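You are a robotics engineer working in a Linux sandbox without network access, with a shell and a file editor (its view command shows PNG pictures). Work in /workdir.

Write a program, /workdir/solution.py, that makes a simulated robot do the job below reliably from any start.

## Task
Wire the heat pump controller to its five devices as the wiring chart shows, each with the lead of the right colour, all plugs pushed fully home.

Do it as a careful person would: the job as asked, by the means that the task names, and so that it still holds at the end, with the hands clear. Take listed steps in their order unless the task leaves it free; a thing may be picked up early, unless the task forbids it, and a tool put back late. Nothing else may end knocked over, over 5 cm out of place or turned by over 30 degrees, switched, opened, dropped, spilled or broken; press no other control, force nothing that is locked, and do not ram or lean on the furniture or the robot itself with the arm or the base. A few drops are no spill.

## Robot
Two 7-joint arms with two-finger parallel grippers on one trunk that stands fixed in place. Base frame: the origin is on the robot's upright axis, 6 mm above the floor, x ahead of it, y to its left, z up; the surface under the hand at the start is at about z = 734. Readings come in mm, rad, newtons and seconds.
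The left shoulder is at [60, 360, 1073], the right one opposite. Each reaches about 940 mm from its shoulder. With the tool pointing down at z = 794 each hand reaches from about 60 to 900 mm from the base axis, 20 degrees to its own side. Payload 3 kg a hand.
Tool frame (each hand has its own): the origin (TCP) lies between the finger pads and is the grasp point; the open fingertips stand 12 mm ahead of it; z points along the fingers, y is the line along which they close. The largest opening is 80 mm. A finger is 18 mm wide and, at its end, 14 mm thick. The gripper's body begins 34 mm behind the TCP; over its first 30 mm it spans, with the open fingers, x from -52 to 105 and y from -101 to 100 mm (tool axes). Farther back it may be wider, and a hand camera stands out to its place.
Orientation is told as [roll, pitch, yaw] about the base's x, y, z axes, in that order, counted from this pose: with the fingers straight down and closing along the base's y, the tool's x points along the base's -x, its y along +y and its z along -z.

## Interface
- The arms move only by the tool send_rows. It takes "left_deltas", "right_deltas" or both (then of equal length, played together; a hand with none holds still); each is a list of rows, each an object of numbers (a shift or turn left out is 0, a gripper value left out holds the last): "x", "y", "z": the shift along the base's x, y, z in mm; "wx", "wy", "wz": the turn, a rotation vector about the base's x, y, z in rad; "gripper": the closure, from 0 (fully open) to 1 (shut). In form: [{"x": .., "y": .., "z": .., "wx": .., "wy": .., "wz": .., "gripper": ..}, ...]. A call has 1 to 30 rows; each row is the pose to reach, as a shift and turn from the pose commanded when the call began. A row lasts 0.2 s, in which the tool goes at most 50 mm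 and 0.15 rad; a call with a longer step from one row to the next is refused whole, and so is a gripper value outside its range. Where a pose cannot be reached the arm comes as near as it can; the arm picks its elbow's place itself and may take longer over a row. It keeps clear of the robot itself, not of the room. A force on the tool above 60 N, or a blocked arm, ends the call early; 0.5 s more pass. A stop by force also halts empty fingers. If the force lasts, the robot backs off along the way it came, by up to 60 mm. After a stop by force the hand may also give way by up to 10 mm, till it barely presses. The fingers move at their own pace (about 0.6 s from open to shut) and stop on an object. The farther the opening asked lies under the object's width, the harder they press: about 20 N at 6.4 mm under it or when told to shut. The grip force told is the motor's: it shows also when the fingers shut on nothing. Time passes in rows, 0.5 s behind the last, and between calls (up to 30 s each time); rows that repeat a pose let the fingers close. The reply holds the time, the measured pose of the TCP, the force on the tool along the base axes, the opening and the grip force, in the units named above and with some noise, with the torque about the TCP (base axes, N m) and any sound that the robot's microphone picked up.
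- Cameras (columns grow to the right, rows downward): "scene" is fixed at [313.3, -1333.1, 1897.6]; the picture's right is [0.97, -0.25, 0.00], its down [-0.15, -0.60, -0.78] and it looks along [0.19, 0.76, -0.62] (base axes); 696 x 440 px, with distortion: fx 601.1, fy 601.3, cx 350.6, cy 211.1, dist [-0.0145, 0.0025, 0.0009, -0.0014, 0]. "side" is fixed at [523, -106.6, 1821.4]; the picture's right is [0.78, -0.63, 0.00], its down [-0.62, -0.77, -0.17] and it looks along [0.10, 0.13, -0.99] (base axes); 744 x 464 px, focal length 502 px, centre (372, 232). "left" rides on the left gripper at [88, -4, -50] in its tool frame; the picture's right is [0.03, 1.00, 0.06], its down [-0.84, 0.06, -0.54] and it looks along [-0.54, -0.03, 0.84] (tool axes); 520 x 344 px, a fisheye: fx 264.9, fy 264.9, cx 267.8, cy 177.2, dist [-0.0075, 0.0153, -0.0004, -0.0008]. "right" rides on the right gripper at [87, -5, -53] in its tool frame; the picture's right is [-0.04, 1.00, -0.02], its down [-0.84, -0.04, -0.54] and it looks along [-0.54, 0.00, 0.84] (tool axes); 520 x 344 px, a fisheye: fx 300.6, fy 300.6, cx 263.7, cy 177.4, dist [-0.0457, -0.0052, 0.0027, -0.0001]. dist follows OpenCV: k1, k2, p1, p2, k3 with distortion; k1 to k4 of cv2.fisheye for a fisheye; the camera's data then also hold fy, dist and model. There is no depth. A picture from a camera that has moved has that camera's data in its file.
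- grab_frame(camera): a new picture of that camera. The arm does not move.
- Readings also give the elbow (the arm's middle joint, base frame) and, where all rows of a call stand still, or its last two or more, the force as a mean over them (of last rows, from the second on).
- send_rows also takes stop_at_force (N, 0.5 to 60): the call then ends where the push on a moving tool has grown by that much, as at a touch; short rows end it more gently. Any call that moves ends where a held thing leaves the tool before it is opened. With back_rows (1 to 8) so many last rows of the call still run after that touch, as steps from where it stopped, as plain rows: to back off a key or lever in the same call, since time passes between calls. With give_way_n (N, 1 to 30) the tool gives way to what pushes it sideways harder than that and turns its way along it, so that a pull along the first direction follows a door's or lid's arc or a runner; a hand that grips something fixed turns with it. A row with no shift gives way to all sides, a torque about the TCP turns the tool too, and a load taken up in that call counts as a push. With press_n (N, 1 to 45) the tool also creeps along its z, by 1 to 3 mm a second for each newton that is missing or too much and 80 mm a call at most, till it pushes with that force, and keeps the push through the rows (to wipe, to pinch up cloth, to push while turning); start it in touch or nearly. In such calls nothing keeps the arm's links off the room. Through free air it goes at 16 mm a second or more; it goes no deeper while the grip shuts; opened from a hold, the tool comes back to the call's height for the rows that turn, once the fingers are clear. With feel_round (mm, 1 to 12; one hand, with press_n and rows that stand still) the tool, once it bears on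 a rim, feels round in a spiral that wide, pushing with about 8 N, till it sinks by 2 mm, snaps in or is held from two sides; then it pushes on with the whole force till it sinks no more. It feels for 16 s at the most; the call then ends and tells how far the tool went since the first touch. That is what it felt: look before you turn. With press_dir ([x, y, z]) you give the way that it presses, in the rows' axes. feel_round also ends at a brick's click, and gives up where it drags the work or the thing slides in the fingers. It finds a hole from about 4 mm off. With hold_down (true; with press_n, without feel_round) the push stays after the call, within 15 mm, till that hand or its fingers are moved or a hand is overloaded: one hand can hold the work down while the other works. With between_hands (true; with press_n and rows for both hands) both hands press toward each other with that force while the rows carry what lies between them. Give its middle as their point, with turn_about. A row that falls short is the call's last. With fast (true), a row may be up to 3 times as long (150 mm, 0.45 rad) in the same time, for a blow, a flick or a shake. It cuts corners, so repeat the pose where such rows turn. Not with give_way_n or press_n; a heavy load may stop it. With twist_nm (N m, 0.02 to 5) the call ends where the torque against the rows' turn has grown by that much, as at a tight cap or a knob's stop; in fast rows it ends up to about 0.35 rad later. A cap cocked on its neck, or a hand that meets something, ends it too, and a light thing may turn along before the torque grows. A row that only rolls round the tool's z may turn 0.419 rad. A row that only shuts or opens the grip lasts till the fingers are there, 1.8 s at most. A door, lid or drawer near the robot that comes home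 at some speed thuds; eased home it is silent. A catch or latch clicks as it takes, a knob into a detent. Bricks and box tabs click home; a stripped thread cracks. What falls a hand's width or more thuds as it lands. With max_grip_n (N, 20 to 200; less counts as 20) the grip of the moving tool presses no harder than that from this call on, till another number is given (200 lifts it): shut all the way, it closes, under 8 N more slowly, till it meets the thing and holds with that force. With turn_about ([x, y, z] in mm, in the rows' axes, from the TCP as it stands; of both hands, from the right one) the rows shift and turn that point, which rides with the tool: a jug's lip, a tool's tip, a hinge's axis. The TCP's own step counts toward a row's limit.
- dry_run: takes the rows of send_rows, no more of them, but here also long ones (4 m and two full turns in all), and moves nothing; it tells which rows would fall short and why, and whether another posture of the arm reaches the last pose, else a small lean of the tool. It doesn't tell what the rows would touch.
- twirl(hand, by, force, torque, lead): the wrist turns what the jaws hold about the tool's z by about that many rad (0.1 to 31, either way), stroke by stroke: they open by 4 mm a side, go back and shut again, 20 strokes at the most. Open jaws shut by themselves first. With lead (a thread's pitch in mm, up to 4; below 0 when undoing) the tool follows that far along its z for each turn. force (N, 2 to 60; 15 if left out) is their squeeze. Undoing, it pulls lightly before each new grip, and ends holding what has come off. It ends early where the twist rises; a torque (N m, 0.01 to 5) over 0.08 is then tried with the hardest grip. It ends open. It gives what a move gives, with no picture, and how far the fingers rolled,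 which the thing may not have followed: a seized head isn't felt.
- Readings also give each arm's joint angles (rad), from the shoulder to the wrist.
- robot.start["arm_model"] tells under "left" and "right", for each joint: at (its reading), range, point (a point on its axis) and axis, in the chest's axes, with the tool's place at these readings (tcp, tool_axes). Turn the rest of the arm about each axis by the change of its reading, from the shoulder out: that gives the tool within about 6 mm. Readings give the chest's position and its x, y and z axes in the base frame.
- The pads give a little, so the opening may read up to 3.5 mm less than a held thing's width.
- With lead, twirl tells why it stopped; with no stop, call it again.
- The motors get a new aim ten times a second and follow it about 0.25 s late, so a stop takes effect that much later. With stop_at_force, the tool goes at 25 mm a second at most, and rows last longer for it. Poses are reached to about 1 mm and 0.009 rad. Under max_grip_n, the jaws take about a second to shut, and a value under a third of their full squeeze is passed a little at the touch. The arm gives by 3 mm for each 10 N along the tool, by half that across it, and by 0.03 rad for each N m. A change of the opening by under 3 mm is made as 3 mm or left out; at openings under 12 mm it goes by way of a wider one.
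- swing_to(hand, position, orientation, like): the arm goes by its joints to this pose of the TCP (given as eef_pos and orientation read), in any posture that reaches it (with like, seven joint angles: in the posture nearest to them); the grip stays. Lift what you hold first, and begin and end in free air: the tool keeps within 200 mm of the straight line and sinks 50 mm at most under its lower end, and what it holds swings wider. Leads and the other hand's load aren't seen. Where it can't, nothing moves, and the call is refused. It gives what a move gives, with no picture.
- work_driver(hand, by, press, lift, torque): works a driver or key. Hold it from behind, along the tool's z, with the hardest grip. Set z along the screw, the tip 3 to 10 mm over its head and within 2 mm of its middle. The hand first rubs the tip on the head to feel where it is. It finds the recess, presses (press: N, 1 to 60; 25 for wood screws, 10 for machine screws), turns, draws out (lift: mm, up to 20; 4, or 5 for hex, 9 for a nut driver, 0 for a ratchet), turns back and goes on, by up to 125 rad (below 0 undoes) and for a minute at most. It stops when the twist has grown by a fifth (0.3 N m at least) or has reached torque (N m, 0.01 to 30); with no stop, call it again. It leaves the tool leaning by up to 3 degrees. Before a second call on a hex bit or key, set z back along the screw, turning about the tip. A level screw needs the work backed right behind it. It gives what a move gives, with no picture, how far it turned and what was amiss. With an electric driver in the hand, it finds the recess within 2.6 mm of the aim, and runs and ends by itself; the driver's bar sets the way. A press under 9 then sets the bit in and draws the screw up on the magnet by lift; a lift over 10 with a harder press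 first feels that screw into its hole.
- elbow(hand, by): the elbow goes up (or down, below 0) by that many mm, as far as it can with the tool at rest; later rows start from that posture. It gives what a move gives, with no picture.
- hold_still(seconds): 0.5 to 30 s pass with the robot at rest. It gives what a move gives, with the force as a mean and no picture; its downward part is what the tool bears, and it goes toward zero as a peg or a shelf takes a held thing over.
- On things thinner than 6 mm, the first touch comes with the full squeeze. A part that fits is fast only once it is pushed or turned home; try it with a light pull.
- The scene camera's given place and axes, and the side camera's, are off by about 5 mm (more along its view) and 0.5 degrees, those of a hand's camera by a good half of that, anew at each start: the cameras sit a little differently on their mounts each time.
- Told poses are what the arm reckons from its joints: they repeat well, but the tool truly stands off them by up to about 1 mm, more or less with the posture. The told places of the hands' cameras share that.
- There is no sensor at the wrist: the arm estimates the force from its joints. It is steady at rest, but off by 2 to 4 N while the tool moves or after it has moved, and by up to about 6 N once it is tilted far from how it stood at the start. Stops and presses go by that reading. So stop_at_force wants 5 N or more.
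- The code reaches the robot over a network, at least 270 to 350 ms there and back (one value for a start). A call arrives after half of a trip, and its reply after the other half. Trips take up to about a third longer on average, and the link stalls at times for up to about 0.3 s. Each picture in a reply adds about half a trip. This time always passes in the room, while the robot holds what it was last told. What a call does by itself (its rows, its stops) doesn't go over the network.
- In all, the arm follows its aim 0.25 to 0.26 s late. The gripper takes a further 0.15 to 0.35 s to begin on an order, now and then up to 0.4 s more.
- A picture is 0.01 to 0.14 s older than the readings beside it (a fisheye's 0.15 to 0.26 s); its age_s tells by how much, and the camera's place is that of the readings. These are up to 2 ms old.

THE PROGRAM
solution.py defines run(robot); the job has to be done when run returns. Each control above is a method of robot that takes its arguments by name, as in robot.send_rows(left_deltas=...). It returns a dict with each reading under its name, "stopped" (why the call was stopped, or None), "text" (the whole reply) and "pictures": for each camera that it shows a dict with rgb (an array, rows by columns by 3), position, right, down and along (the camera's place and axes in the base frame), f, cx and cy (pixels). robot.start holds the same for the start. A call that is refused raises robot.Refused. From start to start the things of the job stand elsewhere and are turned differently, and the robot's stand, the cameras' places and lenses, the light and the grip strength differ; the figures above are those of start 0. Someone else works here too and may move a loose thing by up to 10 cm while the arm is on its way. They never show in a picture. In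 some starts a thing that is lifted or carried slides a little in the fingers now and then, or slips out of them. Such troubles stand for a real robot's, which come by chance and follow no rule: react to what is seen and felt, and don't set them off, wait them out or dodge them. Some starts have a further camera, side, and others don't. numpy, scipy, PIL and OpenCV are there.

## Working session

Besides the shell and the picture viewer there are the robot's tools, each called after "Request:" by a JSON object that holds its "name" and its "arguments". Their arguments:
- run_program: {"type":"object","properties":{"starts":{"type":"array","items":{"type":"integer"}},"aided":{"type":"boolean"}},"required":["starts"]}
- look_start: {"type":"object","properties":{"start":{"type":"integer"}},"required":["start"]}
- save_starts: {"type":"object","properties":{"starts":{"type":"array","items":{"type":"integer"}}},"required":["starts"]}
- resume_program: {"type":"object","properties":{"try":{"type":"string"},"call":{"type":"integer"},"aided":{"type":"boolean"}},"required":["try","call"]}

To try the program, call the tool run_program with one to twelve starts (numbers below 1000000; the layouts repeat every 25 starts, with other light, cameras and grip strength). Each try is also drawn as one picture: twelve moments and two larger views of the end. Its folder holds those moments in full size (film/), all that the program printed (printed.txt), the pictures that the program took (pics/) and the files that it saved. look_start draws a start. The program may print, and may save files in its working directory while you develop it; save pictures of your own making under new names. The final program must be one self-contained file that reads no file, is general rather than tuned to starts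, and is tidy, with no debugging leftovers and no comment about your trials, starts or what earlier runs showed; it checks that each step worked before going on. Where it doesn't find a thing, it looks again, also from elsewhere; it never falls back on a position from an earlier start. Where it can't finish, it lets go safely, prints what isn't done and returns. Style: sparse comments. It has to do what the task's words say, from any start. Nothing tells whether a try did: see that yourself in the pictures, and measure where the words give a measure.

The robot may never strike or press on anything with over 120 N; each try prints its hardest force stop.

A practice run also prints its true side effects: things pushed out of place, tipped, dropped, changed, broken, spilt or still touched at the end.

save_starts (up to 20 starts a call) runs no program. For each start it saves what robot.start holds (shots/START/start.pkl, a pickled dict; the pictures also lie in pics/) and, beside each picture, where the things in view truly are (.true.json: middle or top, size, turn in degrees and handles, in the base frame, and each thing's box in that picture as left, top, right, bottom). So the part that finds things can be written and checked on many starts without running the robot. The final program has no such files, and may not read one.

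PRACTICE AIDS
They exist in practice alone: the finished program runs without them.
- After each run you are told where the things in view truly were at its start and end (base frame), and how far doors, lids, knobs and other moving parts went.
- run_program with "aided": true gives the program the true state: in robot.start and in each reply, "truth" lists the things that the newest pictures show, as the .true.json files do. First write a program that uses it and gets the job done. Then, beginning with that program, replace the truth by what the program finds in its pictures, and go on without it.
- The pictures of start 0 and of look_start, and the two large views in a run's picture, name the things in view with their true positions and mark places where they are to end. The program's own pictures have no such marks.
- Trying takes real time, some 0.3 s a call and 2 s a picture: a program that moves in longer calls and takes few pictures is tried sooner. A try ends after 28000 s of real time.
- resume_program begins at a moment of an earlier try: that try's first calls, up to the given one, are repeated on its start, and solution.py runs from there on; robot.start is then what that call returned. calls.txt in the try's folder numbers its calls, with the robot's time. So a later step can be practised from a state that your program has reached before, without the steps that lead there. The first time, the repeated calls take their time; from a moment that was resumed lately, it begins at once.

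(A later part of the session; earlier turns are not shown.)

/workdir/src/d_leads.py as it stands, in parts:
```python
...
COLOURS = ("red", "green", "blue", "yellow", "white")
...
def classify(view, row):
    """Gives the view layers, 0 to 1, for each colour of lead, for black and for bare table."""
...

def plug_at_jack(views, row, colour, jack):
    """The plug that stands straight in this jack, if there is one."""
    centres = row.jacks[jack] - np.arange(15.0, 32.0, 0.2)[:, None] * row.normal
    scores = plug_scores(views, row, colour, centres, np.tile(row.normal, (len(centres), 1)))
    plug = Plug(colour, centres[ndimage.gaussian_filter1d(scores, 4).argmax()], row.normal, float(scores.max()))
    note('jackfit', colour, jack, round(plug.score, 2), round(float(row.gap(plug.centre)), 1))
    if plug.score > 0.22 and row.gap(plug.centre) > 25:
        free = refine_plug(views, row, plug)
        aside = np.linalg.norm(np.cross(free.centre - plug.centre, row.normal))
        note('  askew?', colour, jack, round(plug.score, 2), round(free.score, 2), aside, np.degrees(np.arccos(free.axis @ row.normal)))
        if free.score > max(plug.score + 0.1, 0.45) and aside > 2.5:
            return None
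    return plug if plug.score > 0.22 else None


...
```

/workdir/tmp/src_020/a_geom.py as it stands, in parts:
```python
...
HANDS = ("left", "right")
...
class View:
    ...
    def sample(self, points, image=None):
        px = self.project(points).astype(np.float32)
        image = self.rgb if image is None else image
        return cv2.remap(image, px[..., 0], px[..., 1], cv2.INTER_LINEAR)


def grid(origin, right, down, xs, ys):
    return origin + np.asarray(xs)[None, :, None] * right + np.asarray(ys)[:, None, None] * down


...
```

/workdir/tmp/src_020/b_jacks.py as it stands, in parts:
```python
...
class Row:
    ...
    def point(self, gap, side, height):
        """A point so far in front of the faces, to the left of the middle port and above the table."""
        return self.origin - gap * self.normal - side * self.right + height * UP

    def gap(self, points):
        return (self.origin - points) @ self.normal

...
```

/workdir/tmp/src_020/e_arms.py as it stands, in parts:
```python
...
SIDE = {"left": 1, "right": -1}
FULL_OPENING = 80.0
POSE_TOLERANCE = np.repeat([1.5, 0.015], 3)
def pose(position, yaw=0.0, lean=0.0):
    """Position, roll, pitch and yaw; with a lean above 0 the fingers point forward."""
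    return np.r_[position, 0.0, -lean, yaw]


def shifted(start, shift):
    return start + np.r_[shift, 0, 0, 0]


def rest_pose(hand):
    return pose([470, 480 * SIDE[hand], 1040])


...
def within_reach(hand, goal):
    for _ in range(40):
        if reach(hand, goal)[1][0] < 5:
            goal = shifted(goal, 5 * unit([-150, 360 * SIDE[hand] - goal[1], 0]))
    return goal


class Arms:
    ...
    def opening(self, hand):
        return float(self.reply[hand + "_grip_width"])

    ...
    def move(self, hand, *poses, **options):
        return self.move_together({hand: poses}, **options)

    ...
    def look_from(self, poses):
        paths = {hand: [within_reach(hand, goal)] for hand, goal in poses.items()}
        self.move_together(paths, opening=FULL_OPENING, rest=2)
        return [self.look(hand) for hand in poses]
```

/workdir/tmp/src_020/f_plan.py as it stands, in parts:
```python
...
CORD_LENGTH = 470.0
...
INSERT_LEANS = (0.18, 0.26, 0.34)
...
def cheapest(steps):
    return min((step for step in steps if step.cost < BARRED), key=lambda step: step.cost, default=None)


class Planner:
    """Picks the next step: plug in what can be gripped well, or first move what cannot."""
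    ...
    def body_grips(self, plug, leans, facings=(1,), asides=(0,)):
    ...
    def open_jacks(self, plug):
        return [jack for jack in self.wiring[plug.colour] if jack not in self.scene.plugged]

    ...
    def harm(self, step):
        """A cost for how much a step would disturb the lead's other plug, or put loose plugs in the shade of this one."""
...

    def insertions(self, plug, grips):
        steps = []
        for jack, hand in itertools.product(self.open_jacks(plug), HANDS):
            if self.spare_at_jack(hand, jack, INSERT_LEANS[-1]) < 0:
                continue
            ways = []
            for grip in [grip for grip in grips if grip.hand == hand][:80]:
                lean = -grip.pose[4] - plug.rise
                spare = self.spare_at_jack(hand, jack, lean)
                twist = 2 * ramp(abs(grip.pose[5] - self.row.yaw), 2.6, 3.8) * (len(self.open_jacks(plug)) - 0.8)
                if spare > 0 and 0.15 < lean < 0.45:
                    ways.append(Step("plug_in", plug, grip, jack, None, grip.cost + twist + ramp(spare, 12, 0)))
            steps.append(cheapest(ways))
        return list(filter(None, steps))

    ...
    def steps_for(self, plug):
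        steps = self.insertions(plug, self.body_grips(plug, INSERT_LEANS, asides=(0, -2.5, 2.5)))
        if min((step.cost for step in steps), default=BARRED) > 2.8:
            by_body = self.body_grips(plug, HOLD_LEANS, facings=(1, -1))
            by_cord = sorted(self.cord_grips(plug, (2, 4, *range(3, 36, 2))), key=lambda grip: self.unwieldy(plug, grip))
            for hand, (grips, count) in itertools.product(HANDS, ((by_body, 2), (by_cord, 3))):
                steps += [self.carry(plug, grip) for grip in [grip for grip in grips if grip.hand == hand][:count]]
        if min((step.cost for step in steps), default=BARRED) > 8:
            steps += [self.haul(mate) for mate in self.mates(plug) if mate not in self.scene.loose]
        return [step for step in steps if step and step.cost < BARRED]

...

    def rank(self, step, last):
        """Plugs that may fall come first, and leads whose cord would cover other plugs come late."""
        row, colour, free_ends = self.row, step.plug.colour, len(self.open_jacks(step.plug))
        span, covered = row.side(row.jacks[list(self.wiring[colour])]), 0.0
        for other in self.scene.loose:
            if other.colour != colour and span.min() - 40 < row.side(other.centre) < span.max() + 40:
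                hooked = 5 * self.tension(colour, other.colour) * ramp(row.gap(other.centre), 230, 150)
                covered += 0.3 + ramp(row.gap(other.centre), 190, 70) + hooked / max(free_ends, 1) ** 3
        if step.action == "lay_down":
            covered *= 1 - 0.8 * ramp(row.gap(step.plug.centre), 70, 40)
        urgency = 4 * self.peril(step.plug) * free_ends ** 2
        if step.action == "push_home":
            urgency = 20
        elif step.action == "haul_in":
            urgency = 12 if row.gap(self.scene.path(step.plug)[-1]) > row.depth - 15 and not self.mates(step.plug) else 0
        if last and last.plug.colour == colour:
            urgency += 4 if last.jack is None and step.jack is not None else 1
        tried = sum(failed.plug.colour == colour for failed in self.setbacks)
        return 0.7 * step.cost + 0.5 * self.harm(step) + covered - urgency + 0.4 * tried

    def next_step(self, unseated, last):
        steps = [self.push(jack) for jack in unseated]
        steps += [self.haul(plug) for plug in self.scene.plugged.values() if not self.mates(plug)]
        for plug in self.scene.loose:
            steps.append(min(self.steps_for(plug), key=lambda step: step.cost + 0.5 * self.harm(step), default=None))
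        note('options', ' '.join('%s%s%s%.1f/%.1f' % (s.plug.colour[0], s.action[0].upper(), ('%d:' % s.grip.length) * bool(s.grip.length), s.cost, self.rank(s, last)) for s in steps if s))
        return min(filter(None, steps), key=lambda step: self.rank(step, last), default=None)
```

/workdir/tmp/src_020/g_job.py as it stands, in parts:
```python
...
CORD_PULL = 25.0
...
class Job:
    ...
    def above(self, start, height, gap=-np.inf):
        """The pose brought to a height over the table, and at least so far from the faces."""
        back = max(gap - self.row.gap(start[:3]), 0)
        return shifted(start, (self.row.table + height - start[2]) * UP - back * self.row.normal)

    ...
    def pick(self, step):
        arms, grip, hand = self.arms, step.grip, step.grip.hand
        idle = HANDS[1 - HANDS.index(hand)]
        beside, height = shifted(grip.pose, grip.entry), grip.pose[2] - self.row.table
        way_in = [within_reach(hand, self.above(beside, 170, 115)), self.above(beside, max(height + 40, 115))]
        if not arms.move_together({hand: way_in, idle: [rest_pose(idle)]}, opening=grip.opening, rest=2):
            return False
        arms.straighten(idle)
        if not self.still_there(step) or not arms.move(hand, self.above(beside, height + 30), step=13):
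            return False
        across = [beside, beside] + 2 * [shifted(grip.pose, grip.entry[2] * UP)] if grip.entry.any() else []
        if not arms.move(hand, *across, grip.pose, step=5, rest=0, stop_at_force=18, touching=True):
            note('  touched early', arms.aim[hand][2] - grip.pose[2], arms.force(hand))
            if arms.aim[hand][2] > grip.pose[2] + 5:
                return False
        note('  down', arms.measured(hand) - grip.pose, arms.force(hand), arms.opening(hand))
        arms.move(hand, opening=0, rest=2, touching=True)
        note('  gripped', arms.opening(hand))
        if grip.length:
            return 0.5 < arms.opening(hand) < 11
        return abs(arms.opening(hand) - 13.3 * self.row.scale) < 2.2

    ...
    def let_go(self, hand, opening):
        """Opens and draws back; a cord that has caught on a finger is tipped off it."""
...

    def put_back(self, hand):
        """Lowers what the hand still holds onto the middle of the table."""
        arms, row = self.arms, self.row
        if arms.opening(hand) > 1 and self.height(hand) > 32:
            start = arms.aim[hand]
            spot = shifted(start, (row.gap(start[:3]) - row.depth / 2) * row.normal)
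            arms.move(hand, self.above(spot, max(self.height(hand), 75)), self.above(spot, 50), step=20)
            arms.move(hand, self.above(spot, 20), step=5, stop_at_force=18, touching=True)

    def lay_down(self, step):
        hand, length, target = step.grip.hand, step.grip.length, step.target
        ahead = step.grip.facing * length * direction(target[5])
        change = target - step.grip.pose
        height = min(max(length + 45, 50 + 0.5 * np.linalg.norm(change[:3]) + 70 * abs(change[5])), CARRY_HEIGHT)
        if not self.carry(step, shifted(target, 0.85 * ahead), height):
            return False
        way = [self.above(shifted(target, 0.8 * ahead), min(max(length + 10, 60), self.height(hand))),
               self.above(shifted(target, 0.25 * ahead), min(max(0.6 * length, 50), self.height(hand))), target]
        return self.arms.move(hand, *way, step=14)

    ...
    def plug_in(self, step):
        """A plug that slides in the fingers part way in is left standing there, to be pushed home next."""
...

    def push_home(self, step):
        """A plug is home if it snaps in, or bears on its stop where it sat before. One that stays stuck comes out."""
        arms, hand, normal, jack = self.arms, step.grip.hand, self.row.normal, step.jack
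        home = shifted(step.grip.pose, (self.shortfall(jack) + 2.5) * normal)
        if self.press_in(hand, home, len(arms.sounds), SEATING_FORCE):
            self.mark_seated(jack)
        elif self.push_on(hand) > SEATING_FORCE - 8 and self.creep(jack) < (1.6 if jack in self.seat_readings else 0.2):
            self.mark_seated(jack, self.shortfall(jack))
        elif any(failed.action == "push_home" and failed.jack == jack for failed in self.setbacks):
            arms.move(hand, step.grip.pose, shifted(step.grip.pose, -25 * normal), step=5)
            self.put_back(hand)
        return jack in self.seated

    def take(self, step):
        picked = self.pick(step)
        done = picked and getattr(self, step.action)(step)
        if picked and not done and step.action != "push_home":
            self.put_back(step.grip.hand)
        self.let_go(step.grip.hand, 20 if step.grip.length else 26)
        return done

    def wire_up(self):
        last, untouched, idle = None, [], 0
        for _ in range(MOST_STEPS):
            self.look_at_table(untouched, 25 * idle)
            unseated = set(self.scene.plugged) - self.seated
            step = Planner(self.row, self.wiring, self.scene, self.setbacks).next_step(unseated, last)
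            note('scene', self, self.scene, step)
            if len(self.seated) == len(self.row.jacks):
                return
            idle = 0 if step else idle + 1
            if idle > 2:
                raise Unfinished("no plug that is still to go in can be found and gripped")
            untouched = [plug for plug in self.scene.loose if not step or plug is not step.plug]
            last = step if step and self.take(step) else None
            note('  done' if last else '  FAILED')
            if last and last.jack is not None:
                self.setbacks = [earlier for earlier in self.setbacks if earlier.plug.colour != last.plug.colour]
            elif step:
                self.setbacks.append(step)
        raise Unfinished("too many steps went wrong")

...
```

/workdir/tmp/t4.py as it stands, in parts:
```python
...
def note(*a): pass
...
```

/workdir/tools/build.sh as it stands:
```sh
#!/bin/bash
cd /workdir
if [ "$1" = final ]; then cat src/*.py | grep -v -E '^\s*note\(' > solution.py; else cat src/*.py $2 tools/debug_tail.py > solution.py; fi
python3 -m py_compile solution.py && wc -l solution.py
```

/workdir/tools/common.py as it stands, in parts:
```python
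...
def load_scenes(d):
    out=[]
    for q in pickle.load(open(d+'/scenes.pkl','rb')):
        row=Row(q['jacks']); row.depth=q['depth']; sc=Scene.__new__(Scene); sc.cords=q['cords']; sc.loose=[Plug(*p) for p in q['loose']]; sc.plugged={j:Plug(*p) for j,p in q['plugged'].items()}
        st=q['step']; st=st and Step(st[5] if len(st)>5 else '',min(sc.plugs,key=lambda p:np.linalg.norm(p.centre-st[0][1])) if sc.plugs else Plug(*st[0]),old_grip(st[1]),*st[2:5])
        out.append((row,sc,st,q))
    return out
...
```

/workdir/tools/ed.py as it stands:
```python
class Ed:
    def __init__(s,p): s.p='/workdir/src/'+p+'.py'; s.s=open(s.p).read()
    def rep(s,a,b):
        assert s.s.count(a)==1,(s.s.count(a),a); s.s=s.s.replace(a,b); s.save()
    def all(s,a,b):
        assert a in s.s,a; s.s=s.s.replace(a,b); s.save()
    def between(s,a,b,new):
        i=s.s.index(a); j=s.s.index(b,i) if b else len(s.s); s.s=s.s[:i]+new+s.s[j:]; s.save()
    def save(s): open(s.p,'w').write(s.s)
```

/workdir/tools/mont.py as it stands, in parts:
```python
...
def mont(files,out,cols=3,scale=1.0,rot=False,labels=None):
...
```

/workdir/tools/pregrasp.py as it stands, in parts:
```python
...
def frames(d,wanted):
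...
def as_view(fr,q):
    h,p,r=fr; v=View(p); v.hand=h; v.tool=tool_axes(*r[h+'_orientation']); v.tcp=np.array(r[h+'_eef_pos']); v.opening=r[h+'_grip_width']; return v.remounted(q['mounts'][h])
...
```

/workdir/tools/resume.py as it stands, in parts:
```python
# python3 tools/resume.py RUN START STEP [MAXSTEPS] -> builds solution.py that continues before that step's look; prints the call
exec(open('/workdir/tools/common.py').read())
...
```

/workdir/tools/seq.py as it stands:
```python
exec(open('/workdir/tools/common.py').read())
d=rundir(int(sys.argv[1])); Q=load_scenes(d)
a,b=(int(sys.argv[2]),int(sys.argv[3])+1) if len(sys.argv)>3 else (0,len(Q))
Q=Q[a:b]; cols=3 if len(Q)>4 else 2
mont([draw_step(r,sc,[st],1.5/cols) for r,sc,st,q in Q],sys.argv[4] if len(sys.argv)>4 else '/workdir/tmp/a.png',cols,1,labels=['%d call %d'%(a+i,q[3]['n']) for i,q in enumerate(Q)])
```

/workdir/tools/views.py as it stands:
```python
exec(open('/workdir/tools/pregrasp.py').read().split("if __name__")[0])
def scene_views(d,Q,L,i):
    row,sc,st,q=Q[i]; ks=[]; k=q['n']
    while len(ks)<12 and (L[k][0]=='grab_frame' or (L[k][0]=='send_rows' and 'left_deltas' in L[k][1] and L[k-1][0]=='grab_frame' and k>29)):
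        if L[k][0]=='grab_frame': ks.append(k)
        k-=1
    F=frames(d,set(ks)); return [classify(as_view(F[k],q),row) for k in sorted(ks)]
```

View /workdir/tmp/a.png

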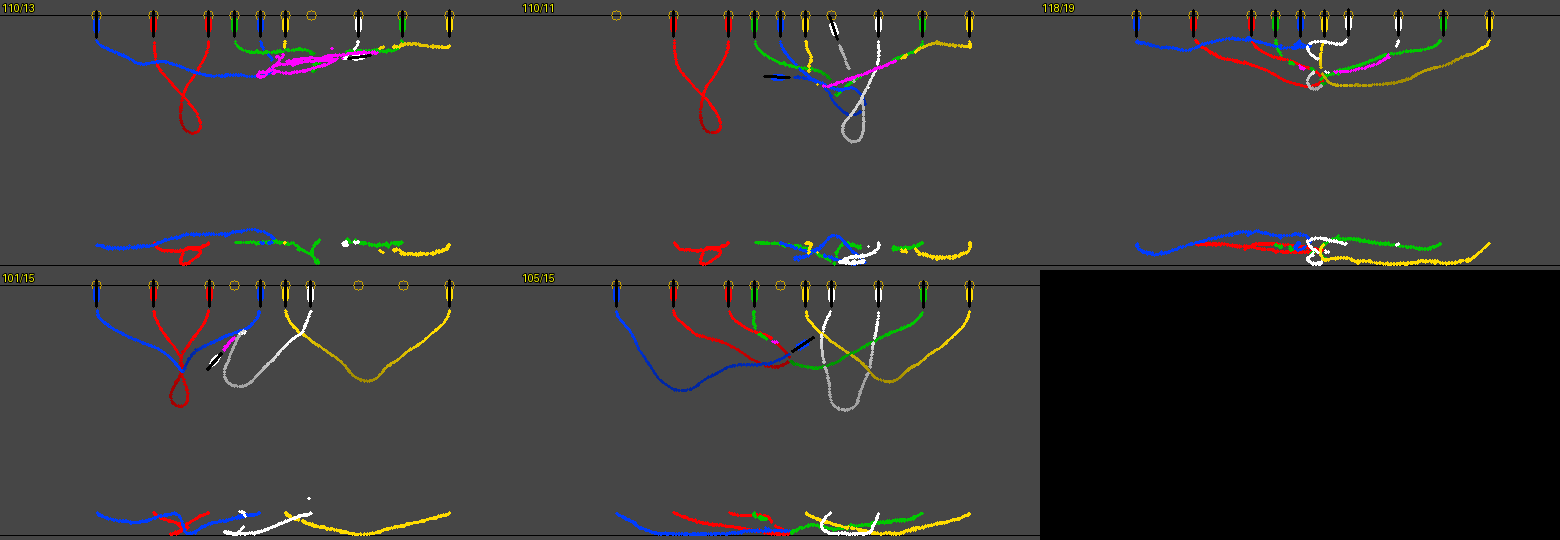

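```bash
cd /workdir; python3 tools/resume.py 20 110 12 14
```

```text
1623 solution.py
/workdir/runs/020_start110 call 370
```

Request:
{"name": "resume_program", "arguments": {"try": "runs/020_start110", "call": 370}}

```text
start 110: the program ran to its end; ended at 1055 s after 90 calls; force stops 0; side effects: none; picture: runs/021_start110/film.png
truly, at the start (base frame, mm): green lead middle [599.0, 341.0, 736.0]; green plug middle [576.0, 214.0, 740.0], turned -164.0 degrees; green plug middle [658.0, 203.0, 740.0], turned -165.0 degrees; red lead middle [663.0, 236.0, 735.0]; red plug middle [726.0, 99.0, 740.0], turned -136.0 degrees; red plug middle [712.0, 145.0, 740.0], turned 176.0 degrees; yellow lead middle [623.0, 104.0, 735.0]; yellow plug middle [582.0, 42.0, 740.0], turned 175.0 degrees; yellow plug middle [581.0, -41.0, 740.0], turned 165.0 degrees; blue lead middle [601.0, -201.0, 736.0]; blue plug middle [636.0, -53.0, 740.0], turned -22.0 degrees; blue plug middle [677.0, -110.0, 740.0], turned -5.0 degrees; white lead middle [560.0, -278.0, 735.0]; white plug middle [576.0, -119.0, 740.0], turned -34.0 degrees; white plug middle [628.0, -194.0, 740.0], turned -4.0 degrees; poe oil bottle middle [868.0, 490.0, 842.0], turned -19.0 degrees
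truly, at the end (base frame, mm): green lead middle [720.0, -104.0, 767.0]; green plug middle [766.0, 56.0, 777.0], turned -87.0 degrees; green plug middle [769.0, -268.0, 777.0], turned -90.0 degrees; red lead middle [643.0, 153.0, 760.0]; red plug middle [764.0, 212.0, 777.0], turned -90.0 degrees; red plug middle [765.0, 106.0, 777.0], turned -89.0 degrees; yellow lead middle [704.0, -182.0, 786.0]; yellow plug middle [770.0, -358.0, 777.0], turned -90.0 degrees; yellow plug middle [766.0, -42.0, 776.0], turned -90.0 degrees; blue lead middle [713.0, 114.0, 773.0]; blue plug middle [766.0, 7.0, 776.0], turned -90.0 degrees; blue plug middle [763.0, 321.0, 777.0], turned -86.0 degrees; white lead middle [696.0, -77.0, 767.0]; white plug middle [768.0, -183.0, 777.0], turned -90.0 degrees; white plug middle [767.0, -92.0, 776.0], turned 89.0 degrees
```

```bash
cd /workdir && tools/brief.sh 21; tools/brief.sh 20 116 | head -8; grep -h -A6 'STEP 0 ' runs/020_start11[0-9]/out.txt | grep -B5 -A1 -E 'inhand 0.[0-5]|gripped 18' | cut -c1-170; tools/brief.sh 20 118 | tail -9
```

```text
== runs/021_start110
0 @11 9+1 w(80,-187,16,-81) R lay_ L134 c3.0/6.5 o25 w3.0 <stopped> <stopped> <FAILED>
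1 @33 9+1 w(150,-158,19,-74) R plug 6 c1.7/1.7 o24 w14.0 n5 0.9:23
2 @61 10+0 y(23,-49,45,0) R push 5 c2.2/2.2 o20 w6.5 n11 0.6:51
3 @88 10+0
== runs/020_start116
0 @38 0+10 y(219,-6,7,176) R plug 9 c1.0/1.2 o33 w12.6 n5 2.1:19
1 @68 1+9 g(224,229,6,-41) R plug 8 c1.1/1.1 o28 w12.6 n5 2.8:17
2 @97 2+8 w(196,-306,7,70) R plug 7 c2.0/2.0 o41 w12.6 n5 1.6:23
3 @135 3+7 r(92,36,6,-106) L lay_ L38 c1.1/3.0 o30 w2.2
4 @155 3+7 r(152,75,7,-124) L plug 1 c0.6/0.6 o24 w12.6 n4 0.3:23
5 @183 4+6 r(73,48,7,-57) L plug 2 c1.0/1.0 o33 w12.6 n4 -0.0:20
6 @210 5+5 w(22,-158,17,11) R lay_ L50 c2.0/4.5 o33e38 w2.2
--
[38 16s] STEP 0 t=58 in 0 loose 10 white at gap 217 side -99 h 7 hd 69 rise 0.00 right plug_in 6 cost 1.6/1.6 open 33 lean 0.18
[40 16s]   pre-grasp score 0.96 [-1. -1.  0.]
[42 16s]   down [ 0.07 -0.01  0.08  0.    0.    0.  ] [ 1.1  0.1 -1.2] 33.0
[43 16s]   gripped 12.9
[47 16s] inhand 0.45 [ 9.25  1.11 -1.23] -4.3 [-0.5  0.9  0.1]
[53 16s]   FAILED
--
[52 18s]     at -2.4 force 5.9 [] [-0.59 -0.53]
--
[38 17s] STEP 0 t=59 in 0 loose 10 white at gap 235 side -145 h 7 hd 89 rise 0.00 right plug_in 7 cost 1.7/1.7 open 24e42 lean 0.18
[40 17s]   pre-grasp score 1.16 [-1. -1.  0.]
[42 17s]   down [-0.41  0.65  0.3  -0.01  0.    0.  ] [-0.8  2.1  0.2] 24.3
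[43 17s]   gripped 18.2
[47 17s]   FAILED
11 @323 7+3 b(164,-86,9,-105) L plug 0 c0.6/0.6 o24 w12.6 n5 0.3:27
12 @352 8+2 y(124,-48,7,-80) L lay_ L98 c0.2/2.7 o25 w2.0 <thud>
13 @372 8+2 g(109,155,6,34) L lay_ L0 c1.4/3.1 o28 w12.6
14 @392 8+2 g(110,63,15,79) L lay_ L50 c0.5/3.0 o25 w2.0
15 @412 8+2 g(140,-116,8,-22) R plug 8 c0.4/0.4 o24 w12.3 n6 2.2:33
16 @441 9+1 y(55,214,30,91) L lay_ L74 c0.5/3.2 o33 w2.2
17 @462 9+1 y(137,93,14,125) L lay_ L0 c0.8/2.5 o24 w12.9
18 @482 9+1 y(157,57,15,142) R plug 9 c1.5/1.5 o24 w12.6 n5 0.8:25
19 @512 10+0
```

```bash
cd /workdir && python3 - <<'E'
exec(open('/workdir/tools/ed.py').read())
e=Ed('f_plan')
e.rep('''    def insertions(self, plug, grips):
        steps = []
        for jack, hand in itertools.product(self.open_jacks(plug), HANDS):
''','''    def insertions(self, plug, grips, jacks):
        steps = []
        for jack, hand in itertools.product(jacks, HANDS):
''')
e.rep("self.body_grips(plug, INSERT_LEANS, asides=(0, -2.5, 2.5)))","self.body_grips(plug, INSERT_LEANS, asides=(0, -2.5, 2.5)), self.open_jacks(plug))")
e.rep('''    def rank(self, step, last):''','''    def draw_out(self, jack):
        """The last resort for a lead whose free end cannot be had: a step that lifts all of it by its seated end."""
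        plug = self.scene.plugged[jack]
        step = cheapest(self.insertions(plug, self.body_grips(plug, INSERT_LEANS), [jack]))
        return step and step._replace(action="draw_out")

    def tries(self, colour):
        return sum(failed.plug.colour == colour for failed in self.setbacks)

    def rank(self, step, last):''')
e.rep('''        tried = sum(failed.plug.colour == colour for failed in self.setbacks)
        return 0.7 * step.cost + 0.5 * self.harm(step) + covered - urgency + 0.4 * tried
''','''        return 0.7 * step.cost + 0.5 * self.harm(step) + covered - urgency + 0.4 * self.tries(colour)
''')
e.rep("def next_step(self, unseated, last):","def next_step(self, unseated, last, looked_again=False):")
e.rep('''        note('options',''','''        stuck = looked_again and not any(steps)
        steps += [self.draw_out(jack) for jack, plug in self.scene.plugged.items()
                  if self.open_jacks(plug) and (stuck or self.tries(plug.colour) > 8)]
        note('options',''')
e=Ed('g_job')
e.rep("next_step(unseated, last)","next_step(unseated, last, idle > 0)")
e.rep('''    def push_home(self, step):''','''    def draw_out(self, step):
        """Unplugs a lead, lifts it clear so that its other end comes down in the open, and plugs it in again."""
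        hand, start = step.grip.hand, self.arms.aim[step.grip.hand]
        self.seated.discard(step.jack)
        self.arms.move(hand, shifted(start, -25 * self.row.normal), step=5)
        way = [within_reach(hand, self.above(start, *place)) for place in ((120, 60), (300, 130), (545, 150), (300, 150))]
        self.arms.move(hand, *way, step=22, stop_at_force=CORD_PULL)
        return self.plug_in(step)

    def push_home(self, step):''')
E
python3 tools/resume.py 20 110 12 10; cat >> tmp/resume_extra.py <<'E'
_ns=Planner.next_step; _first=[7]
def _forced(self,*a):
    return self.draw_out(_first.pop()) if _first else _ns(self,*a)
Planner.next_step=_forced
E
tools/build.sh debug tmp/resume_extra.py
```

```text
1643 solution.py
/workdir/runs/020_start110 call 370
1647 solution.py
```

Request:
{"name": "resume_program", "arguments": {"try": "runs/020_start110", "call": 370}}

```text
start 110: the program ran to its end; ended at 1110 s after 103 calls; force stops 0; side effects: none; picture: runs/022_start110/film.png
truly, at the start (base frame, mm): green lead middle [599.0, 341.0, 736.0]; green plug middle [576.0, 214.0, 740.0], turned -164.0 degrees; green plug middle [658.0, 203.0, 740.0], turned -165.0 degrees; red lead middle [663.0, 236.0, 735.0]; red plug middle [726.0, 99.0, 740.0], turned -136.0 degrees; red plug middle [712.0, 145.0, 740.0], turned 176.0 degrees; yellow lead middle [623.0, 104.0, 735.0]; yellow plug middle [582.0, 42.0, 740.0], turned 175.0 degrees; yellow plug middle [581.0, -41.0, 740.0], turned 165.0 degrees; blue lead middle [601.0, -201.0, 736.0]; blue plug middle [636.0, -53.0, 740.0], turned -22.0 degrees; blue plug middle [677.0, -110.0, 740.0], turned -5.0 degrees; white lead middle [560.0, -278.0, 735.0]; white plug middle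 [576.0, -119.0, 740.0], turned -34.0 degrees; white plug middle [628.0, -194.0, 740.0], turned -4.0 degrees; poe oil bottle middle [868.0, 490.0, 842.0], turned -19.0 degrees
truly, at the end (base frame, mm): green lead middle [679.0, -99.0, 768.0]; green plug middle [766.0, 57.0, 777.0], turned -90.0 degrees; green plug middle [769.0, -268.0, 777.0], turned -90.0 degrees; red lead middle [643.0, 153.0, 760.0]; red plug middle [764.0, 212.0, 777.0], turned -90.0 degrees; red plug middle [765.0, 106.0, 777.0], turned -89.0 degrees; yellow lead middle [692.0, -161.0, 767.0]; yellow plug middle [770.0, -357.0, 777.0], turned -92.0 degrees; yellow plug middle [766.0, -43.0, 776.0], turned -89.0 degrees; blue lead middle [698.0, 117.0, 780.0]; blue plug middle [765.0, 7.0, 777.0], turned -88.0 degrees; blue plug middle [762.0, 321.0, 777.0], turned -86.0 degrees; white lead middle [682.0, -109.0, 763.0]; white plug middle [768.0, -183.0, 777.0], turned -89.0 degrees; white plug middle [767.0, -92.0, 777.0], turned 91.0 degrees
```

```bash
cd /workdir && tools/brief.sh 22; awk '/STEP 0 /,/STEP 1 /' runs/022_start110/out.txt | grep -v -E 'jackfit| at .*force [0-9]' | cut -c1-190; python3 tools/seq.py 110 0 6
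```

```text
== runs/022_start110
0 @11 9+1 w(20,-190,45,0) R draw 7 c0.4/0.4 o24 w13.5 <pop> <stopped> n4 0.4:17
1 @41 9+1 w(48,-112,9,-23) R plug 6 c0.9/0.9 o28 w13.5 <missed> n3 -4.5:17 <FAILED>
2 @73 9+1 w(88,-119,10,0) R plug 6 c0.3/0.3 o24 w13.5 n5 1.1:26
3 @101 10+0
[11 1s] STEP 0 t=883 in 9 loose 1 white at gap 20 side -190 h 45 hd 0 rise 0.00 right draw_out 7 cost 0.4/0.4 open 24 lean 0.26
[13 1s]   pre-grasp score 1.07 [-1.  0.  0.]
[15 1s]   down [ 0.28  0.19  0.1  -0.    0.    0.01] [ 0.8 -0.6 -1.9] 24.2
[16 1s]   gripped 13.5
      [17] ['heard: pop']
      [18] ['stopped in row 20 (right hand): the force on the tool changed by as much as was asked; the commanded pose now ']
[23 1s] inhand 0.84 [-1.5  -0.62  0.01] -0.9 [-0.4 -1.  -0.9]
      [27] ['heard: snap']
[32 2s]   done
[41 2s] options wP0.9/-0.4
[41 2s] STEP 1 t=963 in 9 loose 1 white at gap 48 side -112 h 9 hd -23 rise 0.00 right plug_in 6 cost 0.9/0.9 open 28 lean 0.34
```

View /workdir/tmp/a.png

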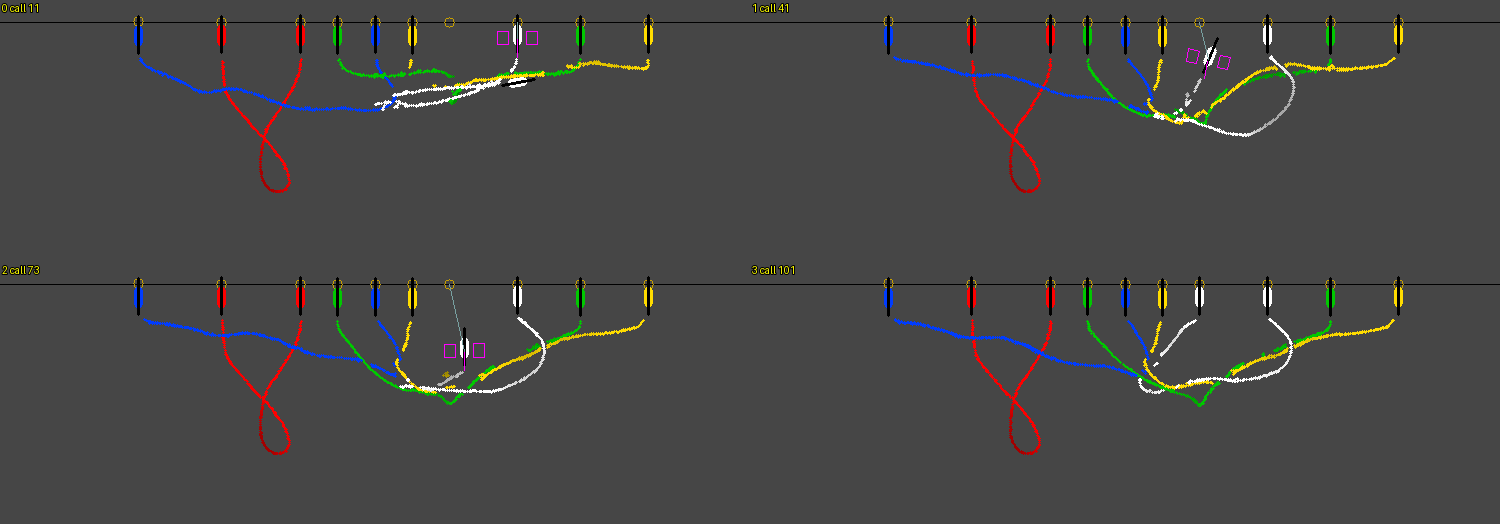

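```bash
cd /workdir && python3 tools/ins.py 22 110; python3 tools/ins.py 20 108 | grep miss;  python3 tools/tiltstat.py 20; python3 tools/resume.py 18 101 1 3; cat >> tmp/resume_extra.py <<'E'
_ns=Planner.next_step; _first=[9,9]
def _forced(self,*a):
    return self.draw_out(_first.pop()) if _first else _ns(self,*a)
Planner.next_step=_forced
E
tools/build.sh debug tmp/resume_extra.py
```

```text
110/1 w R6 | h0.52[-2.2 -0.9 0.2]12.1 miss 0.8 -17.2 -2.4 -1.8 feel[1.5 3.7 4.5] @-6.9:6[-0.0 0.0] @-4.5:17[-0.0 -3.4] | h0.37[0.1 -0.9 -6.6]-9.7
110/2 w R6 | h0.75[0.7 -0.6 -1.5]-2.2 @-5.3:4[0.6 0.5] @1.1:26*[0.7 0.4]
108/1 w R7 | h0.76[-5.0 0.7 0.8]-2.4 miss 2.2 -10.8 -1.3 1.4 feel[1.7 -0.1 -1.5] @-6.4:-0[-0.0 0.0] @-0.0:28*[-0.2 0.3]
108/8 w R6 | h0.57[-0.9 0.7 -0.7]12.3 miss 1.7 -14.6 -0.9 -0.3 feel[4.1 -1.1 2.1] @-5.6:9[0.0 0.0] @-0.8:32*[0.4 -0.4]
-20 -6 0 miss,regrip,nosnap [0. 0. 0.] lean nan
-6 -4 3 miss,regrip,nosnap [0. 0. 0.] lean 0.18
-4 -2 13 miss,regrip,nosnap [1. 0. 0.] lean 0.2
-2 0 60 miss,regrip,nosnap [0. 0. 0.] lean 0.2
0 2 34 miss,regrip,nosnap [0. 0. 0.] lean 0.22
2 4 6 miss,regrip,nosnap [0. 0. 0.] lean 0.19
4 6 2 miss,regrip,nosnap [0. 0. 0.] lean 0.26
6 20 1 miss,regrip,nosnap [1. 0. 0.] lean 0.18
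1643 solution.py
/workdir/runs/018_start101 call 67
1647 solution.py/workdir/tools/tiltstat.py:13: RuntimeWarning: Mean of empty slice.
  q=R[(R[:,0]>=a)&(R[:,0]<b)]; print(a,b,len(q),'miss,regrip,nosnap',q[:,1:4].sum(0),'lean',q[:,4].mean().round(2))
numpy/_core/_methods.py:144: RuntimeWarning: invalid value encountered in scalar divide
  ret = ret.dtype.type(ret / rcount)
```

Request:
{"name": "resume_program", "arguments": {"try": "runs/018_start101", "call": 67}}

```text
start 101: the program ran to its end; ended at 415 s after 99 calls; force stops 0; side effects: none; picture: runs/023_start101/film.png
truly, at the start (base frame, mm): green lead middle [543.0, 404.0, 744.0]; green plug middle [548.0, 268.0, 748.0], turned -168.0 degrees; green plug middle [561.0, 273.0, 748.0], turned -168.0 degrees; red lead middle [630.0, 222.0, 744.0]; red plug middle [630.0, 86.0, 748.0], turned -170.0 degrees; red plug middle [674.0, 93.0, 748.0], turned -170.0 degrees; yellow lead middle [568.0, 70.0, 744.0]; yellow plug middle [540.0, -61.0, 748.0], turned -177.0 degrees; yellow plug middle [601.0, -67.0, 748.0], turned -168.0 degrees; blue lead middle [686.0, -136.0, 744.0]; blue plug middle [649.0, -5.0, 748.0], turned 7.0 degrees; blue plug middle [693.0, 0.0, 748.0], turned 7.0 degrees; white lead middle [590.0, -271.0, 744.0]; white plug middle [588.0, -128.0, 748.0], turned 2.0 degrees; white plug middle [626.0, -150.0, 748.0], turned 11.0 degrees
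truly, at the end (base frame, mm): green lead middle [543.0, 404.0, 744.0]; green plug middle [548.0, 268.0, 748.0], turned -168.0 degrees; green plug middle [561.0, 273.0, 748.0], turned -168.0 degrees; red lead middle [595.0, 176.0, 753.0]; red plug middle [731.0, 189.0, 785.0], turned -86.0 degrees; red plug middle [686.0, 79.0, 748.0], turned -136.0 degrees; yellow lead middle [647.0, -379.0, 751.0]; yellow plug middle [763.0, -273.0, 785.0], turned -86.0 degrees; yellow plug middle [567.0, -293.0, 749.0], turned -26.0 degrees; blue lead middle [686.0, -136.0, 744.0]; blue plug middle [649.0, -5.0, 748.0], turned 7.0 degrees; blue plug middle [693.0, 0.0, 748.0], turned 7.0 degrees; white lead middle [588.0, -271.0, 744.0]; white plug middle [587.0, -129.0, 748.0], turned 0.0 degrees; white plug middle [626.0, -150.0, 748.0], turned 11.0 degrees
```

```bash
cd /workdir && tools/brief.sh 23; grep -E 'reach|stopped' runs/023_start101/out.txt | cut -c1-190; python3 tools/seq.py 101 0 3
```

```text
== runs/023_start101
0 @11 1+9 y(19,-365,45,0) R draw 9 c1.8/1.8 o24 w13.3 <pop> n6 0.9:31
1 @44 1+9 y(19,-365,45,0) R draw 9 c0.3/0.3 o24 w13.3 <pop> n6 0.7:32
2 @77 1+9 r(123,6,6,-82) L plug 2 c0.5/0.5 o24 w13.3 n5 2.4:18
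```

View /workdir/tmp/a.png

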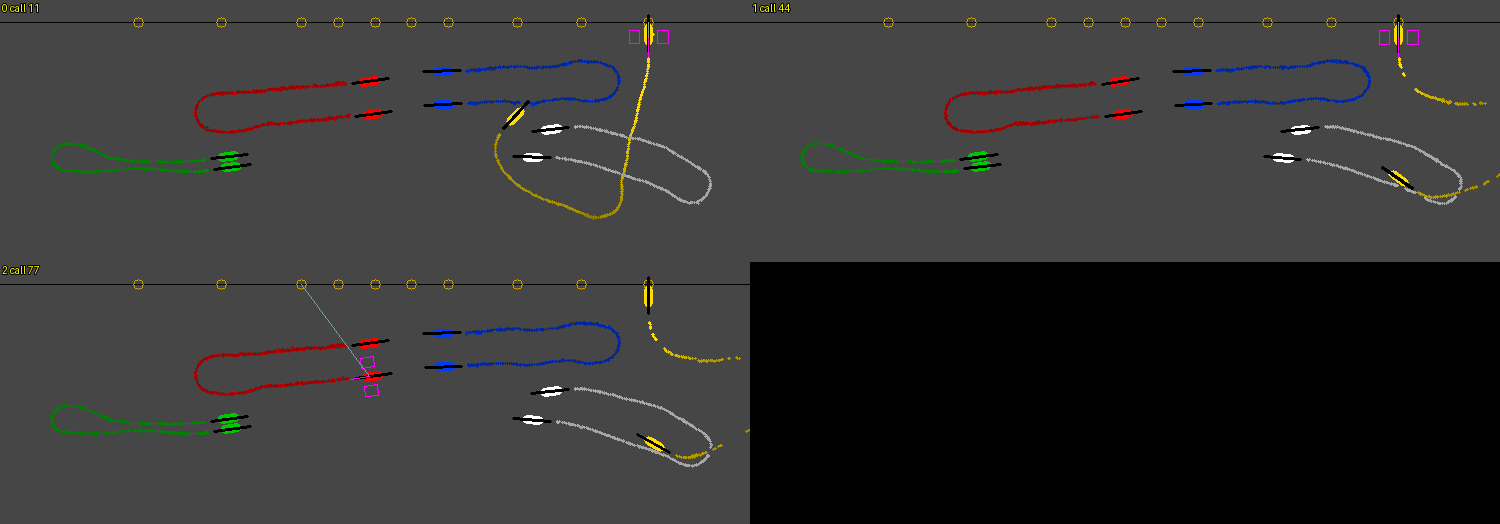

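```bash
cd /workdir && sed -n '/^class Row/,/def blocks/p' src/b_jacks.py && python3 - <<'E'
exec(open('/workdir/tools/ed.py').read())
e=Ed('e_arms')
e.rep('FULL_OPENING = 80.0','OTHER = {"left": "right", "right": "left"}\nFULL_OPENING = 80.0')
e=Ed('g_job')
e.rep('''        arms, grip, hand = self.arms, step.grip, step.grip.hand
        idle = HANDS[1 - HANDS.index(hand)]
''','''        arms, grip, hand, idle = self.arms, step.grip, step.grip.hand, OTHER[step.grip.hand]
''')
e.between('    def put_back(self, hand):','    def lay_down(self, step):','''    def level_with(self, hand, gap, height):
        """The hand's pose at this gap and height, no farther along the row."""
        start = self.arms.aim[hand]
        return np.r_[self.row.point(gap, self.row.side(start[:3]), height), start[3:]]

    def put_back(self, hand):
        """Lowers what the hand still holds onto the middle of the table."""
        arms, height = self.arms, self.height(hand)
        if arms.opening(hand) > 1 and height > 32:
            *way, down = (self.level_with(hand, self.row.depth / 2, level) for level in (max(height, 75), 50, 20))
            arms.move(hand, *way, step=20, stop_at_force=CORD_PULL)
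            arms.move(hand, self.above(arms.aim[hand], 20), step=5, stop_at_force=18, touching=True)

    def lift_clear(self, hand):
        """Lifts all of the held lead, and lets its other end come down on the open table."""
        places = (max(self.row.gap(self.arms.aim[hand][:3]), 60), 120), (100, 300), (100, CORD_LENGTH + 75), (100, 300)
        way = [within_reach(hand, self.level_with(hand, *place)) for place in places]
        self.arms.move(hand, *way, step=22, stop_at_force=CORD_PULL)

    def dangles(self, hand, colour):
        """Whether the other hand sees the held lead run over the table's edge and not come back."""
        arms, row, other = self.arms, self.row, OTHER[hand]
        side = row.side(arms.aim[hand][:3])
        lookout = pose(row.point(row.depth - 30, side + 290 * SIDE[other], 210), row.yaw, -0.2)
        view = classify(arms.look_from({other: lookout - [0, 0, 0, 0.45 * SIDE[other], 0, 0]})[0], row)
        arms.move(other, rest_pose(other))
        note('  edge', edge_crossings(view, row, colour, side))
        return edge_crossings(view, row, colour, side) == 1

    def keep_on_table(self, hand, colour):
        """Lays a wholly loose lead afresh if its other end hangs over the edge, since the rest would follow."""
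        for _ in range(3):
            if self.arms.opening(hand) < 1 or self.height(hand) > 40 or not self.dangles(hand, colour):
                return
            self.lift_clear(hand)
            self.put_back(hand)

''')
e.rep('''            *way, down = (self.level_with(hand, self.row.depth / 2, level) for level in (max(height, 75), 50, 20))
''','''            way = [self.level_with(hand, self.row.depth / 2, level) for level in (max(height, 75), 50)]
''')
e.between('    def draw_out(self, step):','    def push_home','''    def draw_out(self, step):
        """Unplugs a lead, lifts it clear and plugs it in again."""
        hand = step.grip.hand
        self.seated.discard(step.jack)
        self.arms.move(hand, shifted(self.arms.aim[hand], -25 * self.row.normal), step=5)
        self.lift_clear(hand)
        return self.plug_in(step)

''')
e.between('    def take(self, step):','    def wire_up','''    def take(self, step):
        hand, colour = step.grip.hand, step.plug.colour
        picked = self.pick(step)
        done = picked and getattr(self, step.action)(step)
        if picked and not done and step.action != "push_home":
            self.put_back(hand)
        if picked and self.seated.isdisjoint(self.wiring[colour]):
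            self.keep_on_table(hand, colour)
        self.let_go(hand, 20 if step.grip.length else 26)
        return done

''')
e=Ed('d_leads')
e.rep('''def plug_at_jack(''','''def edge_crossings(view, row, colour, side):
    """How often a cord of this colour runs out over the table's front edge, round a place along the row."""
    rim = grid(row.point(row.depth, side, 2), row.right, row.normal, np.arange(-240, 240), [3, 7, 11])
    hits = view.sample(rim, view.layers[COLOURS.index(colour)]) > 0.3
    return int(np.median([ndimage.label(ndimage.binary_closing(line, iterations=2))[1] for line in hits]))


def plug_at_jack(''')
E
python3 tools/resume.py 18 101 5 2; cat >> tmp/resume_extra.py <<'E'
_w=Job.survey
def _w2(self):
    _w(self); self.keep_on_table('left','green'); self.let_go('left',20)
Job.survey=_w2
E
tools/build.sh debug tmp/resume_extra.py
```

```text
class Row:
    """The line of jacks: the controller's ports and the devices beside it."""

    def __init__(self, jacks):
        self.jacks = jacks
        self.yaw = row_yaw(jacks)
        self.normal, self.right = face_axes(self.yaw)
        spans = np.linalg.norm(jacks[4:] - jacks[:-4], axis=1)
        first = int(spans.argmin())
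        self.ports = list(range(first, first + 5))
        self.devices = [j for j in range(len(jacks)) if j not in self.ports]
        self.scale = float(np.clip(spans[first] / 4 / PORT_PITCH, 0.9, 1.1))
        self.table = float(jacks[:, 2].mean() - JACK_HEIGHT * self.scale)
        self.depth = None

    @property
    def origin(self):
        return np.r_[self.jacks[self.ports[2], :2], self.table]

    def point(self, gap, side, height):
        """A point so far in front of the faces, to the left of the middle port and above the table."""
        return self.origin - gap * self.normal - side * self.right + height * UP

    def gap(self, points):
        return (self.origin - points) @ self.normal

    def side(self, points):
        return (self.origin - points) @ self.right

    def blocks(self):
1680 solution.py
/workdir/runs/018_start101 call 183
1684 solution.py
```

Request:
{"name": "resume_program", "arguments": {"try": "runs/018_start101", "call": 190}}

```text
start 101: the program ran to its end; ended at 751 s after 84 calls; force stops 0; side effects: none; picture: runs/024_start101/film.png
truly, at the start (base frame, mm): green lead middle [543.0, 404.0, 744.0]; green plug middle [548.0, 268.0, 748.0], turned -168.0 degrees; green plug middle [561.0, 273.0, 748.0], turned -168.0 degrees; red lead middle [630.0, 222.0, 744.0]; red plug middle [630.0, 86.0, 748.0], turned -170.0 degrees; red plug middle [674.0, 93.0, 748.0], turned -170.0 degrees; yellow lead middle [568.0, 70.0, 744.0]; yellow plug middle [540.0, -61.0, 748.0], turned -177.0 degrees; yellow plug middle [601.0, -67.0, 748.0], turned -168.0 degrees; blue lead middle [686.0, -136.0, 744.0]; blue plug middle [649.0, -5.0, 748.0], turned 7.0 degrees; blue plug middle [693.0, 0.0,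 748.0], turned 7.0 degrees; white lead middle [590.0, -271.0, 744.0]; white plug middle [588.0, -128.0, 748.0], turned 2.0 degrees; white plug middle [626.0, -150.0, 748.0], turned 11.0 degrees
truly, at the end (base frame, mm): green lead middle [560.0, 197.0, 749.0]; green plug middle [633.0, 79.0, 752.0], turned -128.0 degrees; green plug middle [717.0, 207.0, 748.0], turned -88.0 degrees; red lead middle [608.0, 232.0, 759.0]; red plug middle [731.0, 189.0, 785.0], turned -87.0 degrees; red plug middle [724.0, 296.0, 785.0], turned -85.0 degrees; yellow lead middle [596.0, -232.0, 753.0]; yellow plug middle [763.0, -273.0, 785.0], turned -86.0 degrees; yellow plug middle [624.0, -62.0, 748.0], turned -34.0 degrees; blue lead middle [636.0, 241.0, 772.0]; blue plug middle [738.0, 92.0, 785.0], turned -87.0 degrees; blue plug middle [716.0, 405.0, 785.0], turned -85.0 degrees; white lead middle [623.0, -54.0, 762.0]; white plug middle [751.0, -98.0, 786.0], turned -86.0 degrees; white plug middle [745.0, -6.0, 785.0], turned -86.0 degrees
```

```bash
cd /workdir && tools/brief.sh 24 | cut -c1-170; cat > tools/edges.py <<'E'
# edges.py RUN [only nonzero]: pictures of the edge checks
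exec(open('/workdir/tools/views.py').read())
import re
ims=[];labs=[]
for d in sorted(glob.glob('runs/%03d_start*'%int(sys.argv[1]))):
    for m in re.finditer(r'\[(\d+) \S+   edge (\d)',open(d+'/out.txt').read()):
        k=int(m[1])-1
        if len(sys.argv)>2 and m[2]=='0': continue
        r=frames(d,{k})[k]; ims.append(as_view(r,load_scenes(d)[0][3]).rgb); labs.append('%s@%d: %s'%(d[-3:],k,m[2]))
print(labs)
if ims: mont(ims,'tmp/a.png',3,1,labels=labs)
E
python3 tools/edges.py 24; python3 tools/seq.py 101 0 2 tmp/b.png; python3 -c "
import cv2,numpy as np
a,b=cv2.imread('tmp/a.png'),cv2.imread('tmp/b.png'); w=max(a.shape[1],b.shape[1]); P=lambda i:np.pad(i,((0,0),(0,w-i.shape[1]),(0,0))); cv2.imwrite('tmp/a.png',np.vstack([P(a),P(b)]))"
```

```text
== runs/024_start101
[5 1s]   edge 1
[12 1s]   edge 1
[19 1s]   edge 2
0 @32 5+5 w(142,-238,7,95) R plug 6 c0.5/0.5 o24 w12.9 n6 2.3:25
1 @62 6+4 w(132,-225,9,-63) R plug 7 c0.4/0.4 o24 w13.3 n6 1.5:29
['101@4: 1', '101@11: 1', '101@18: 2']
```

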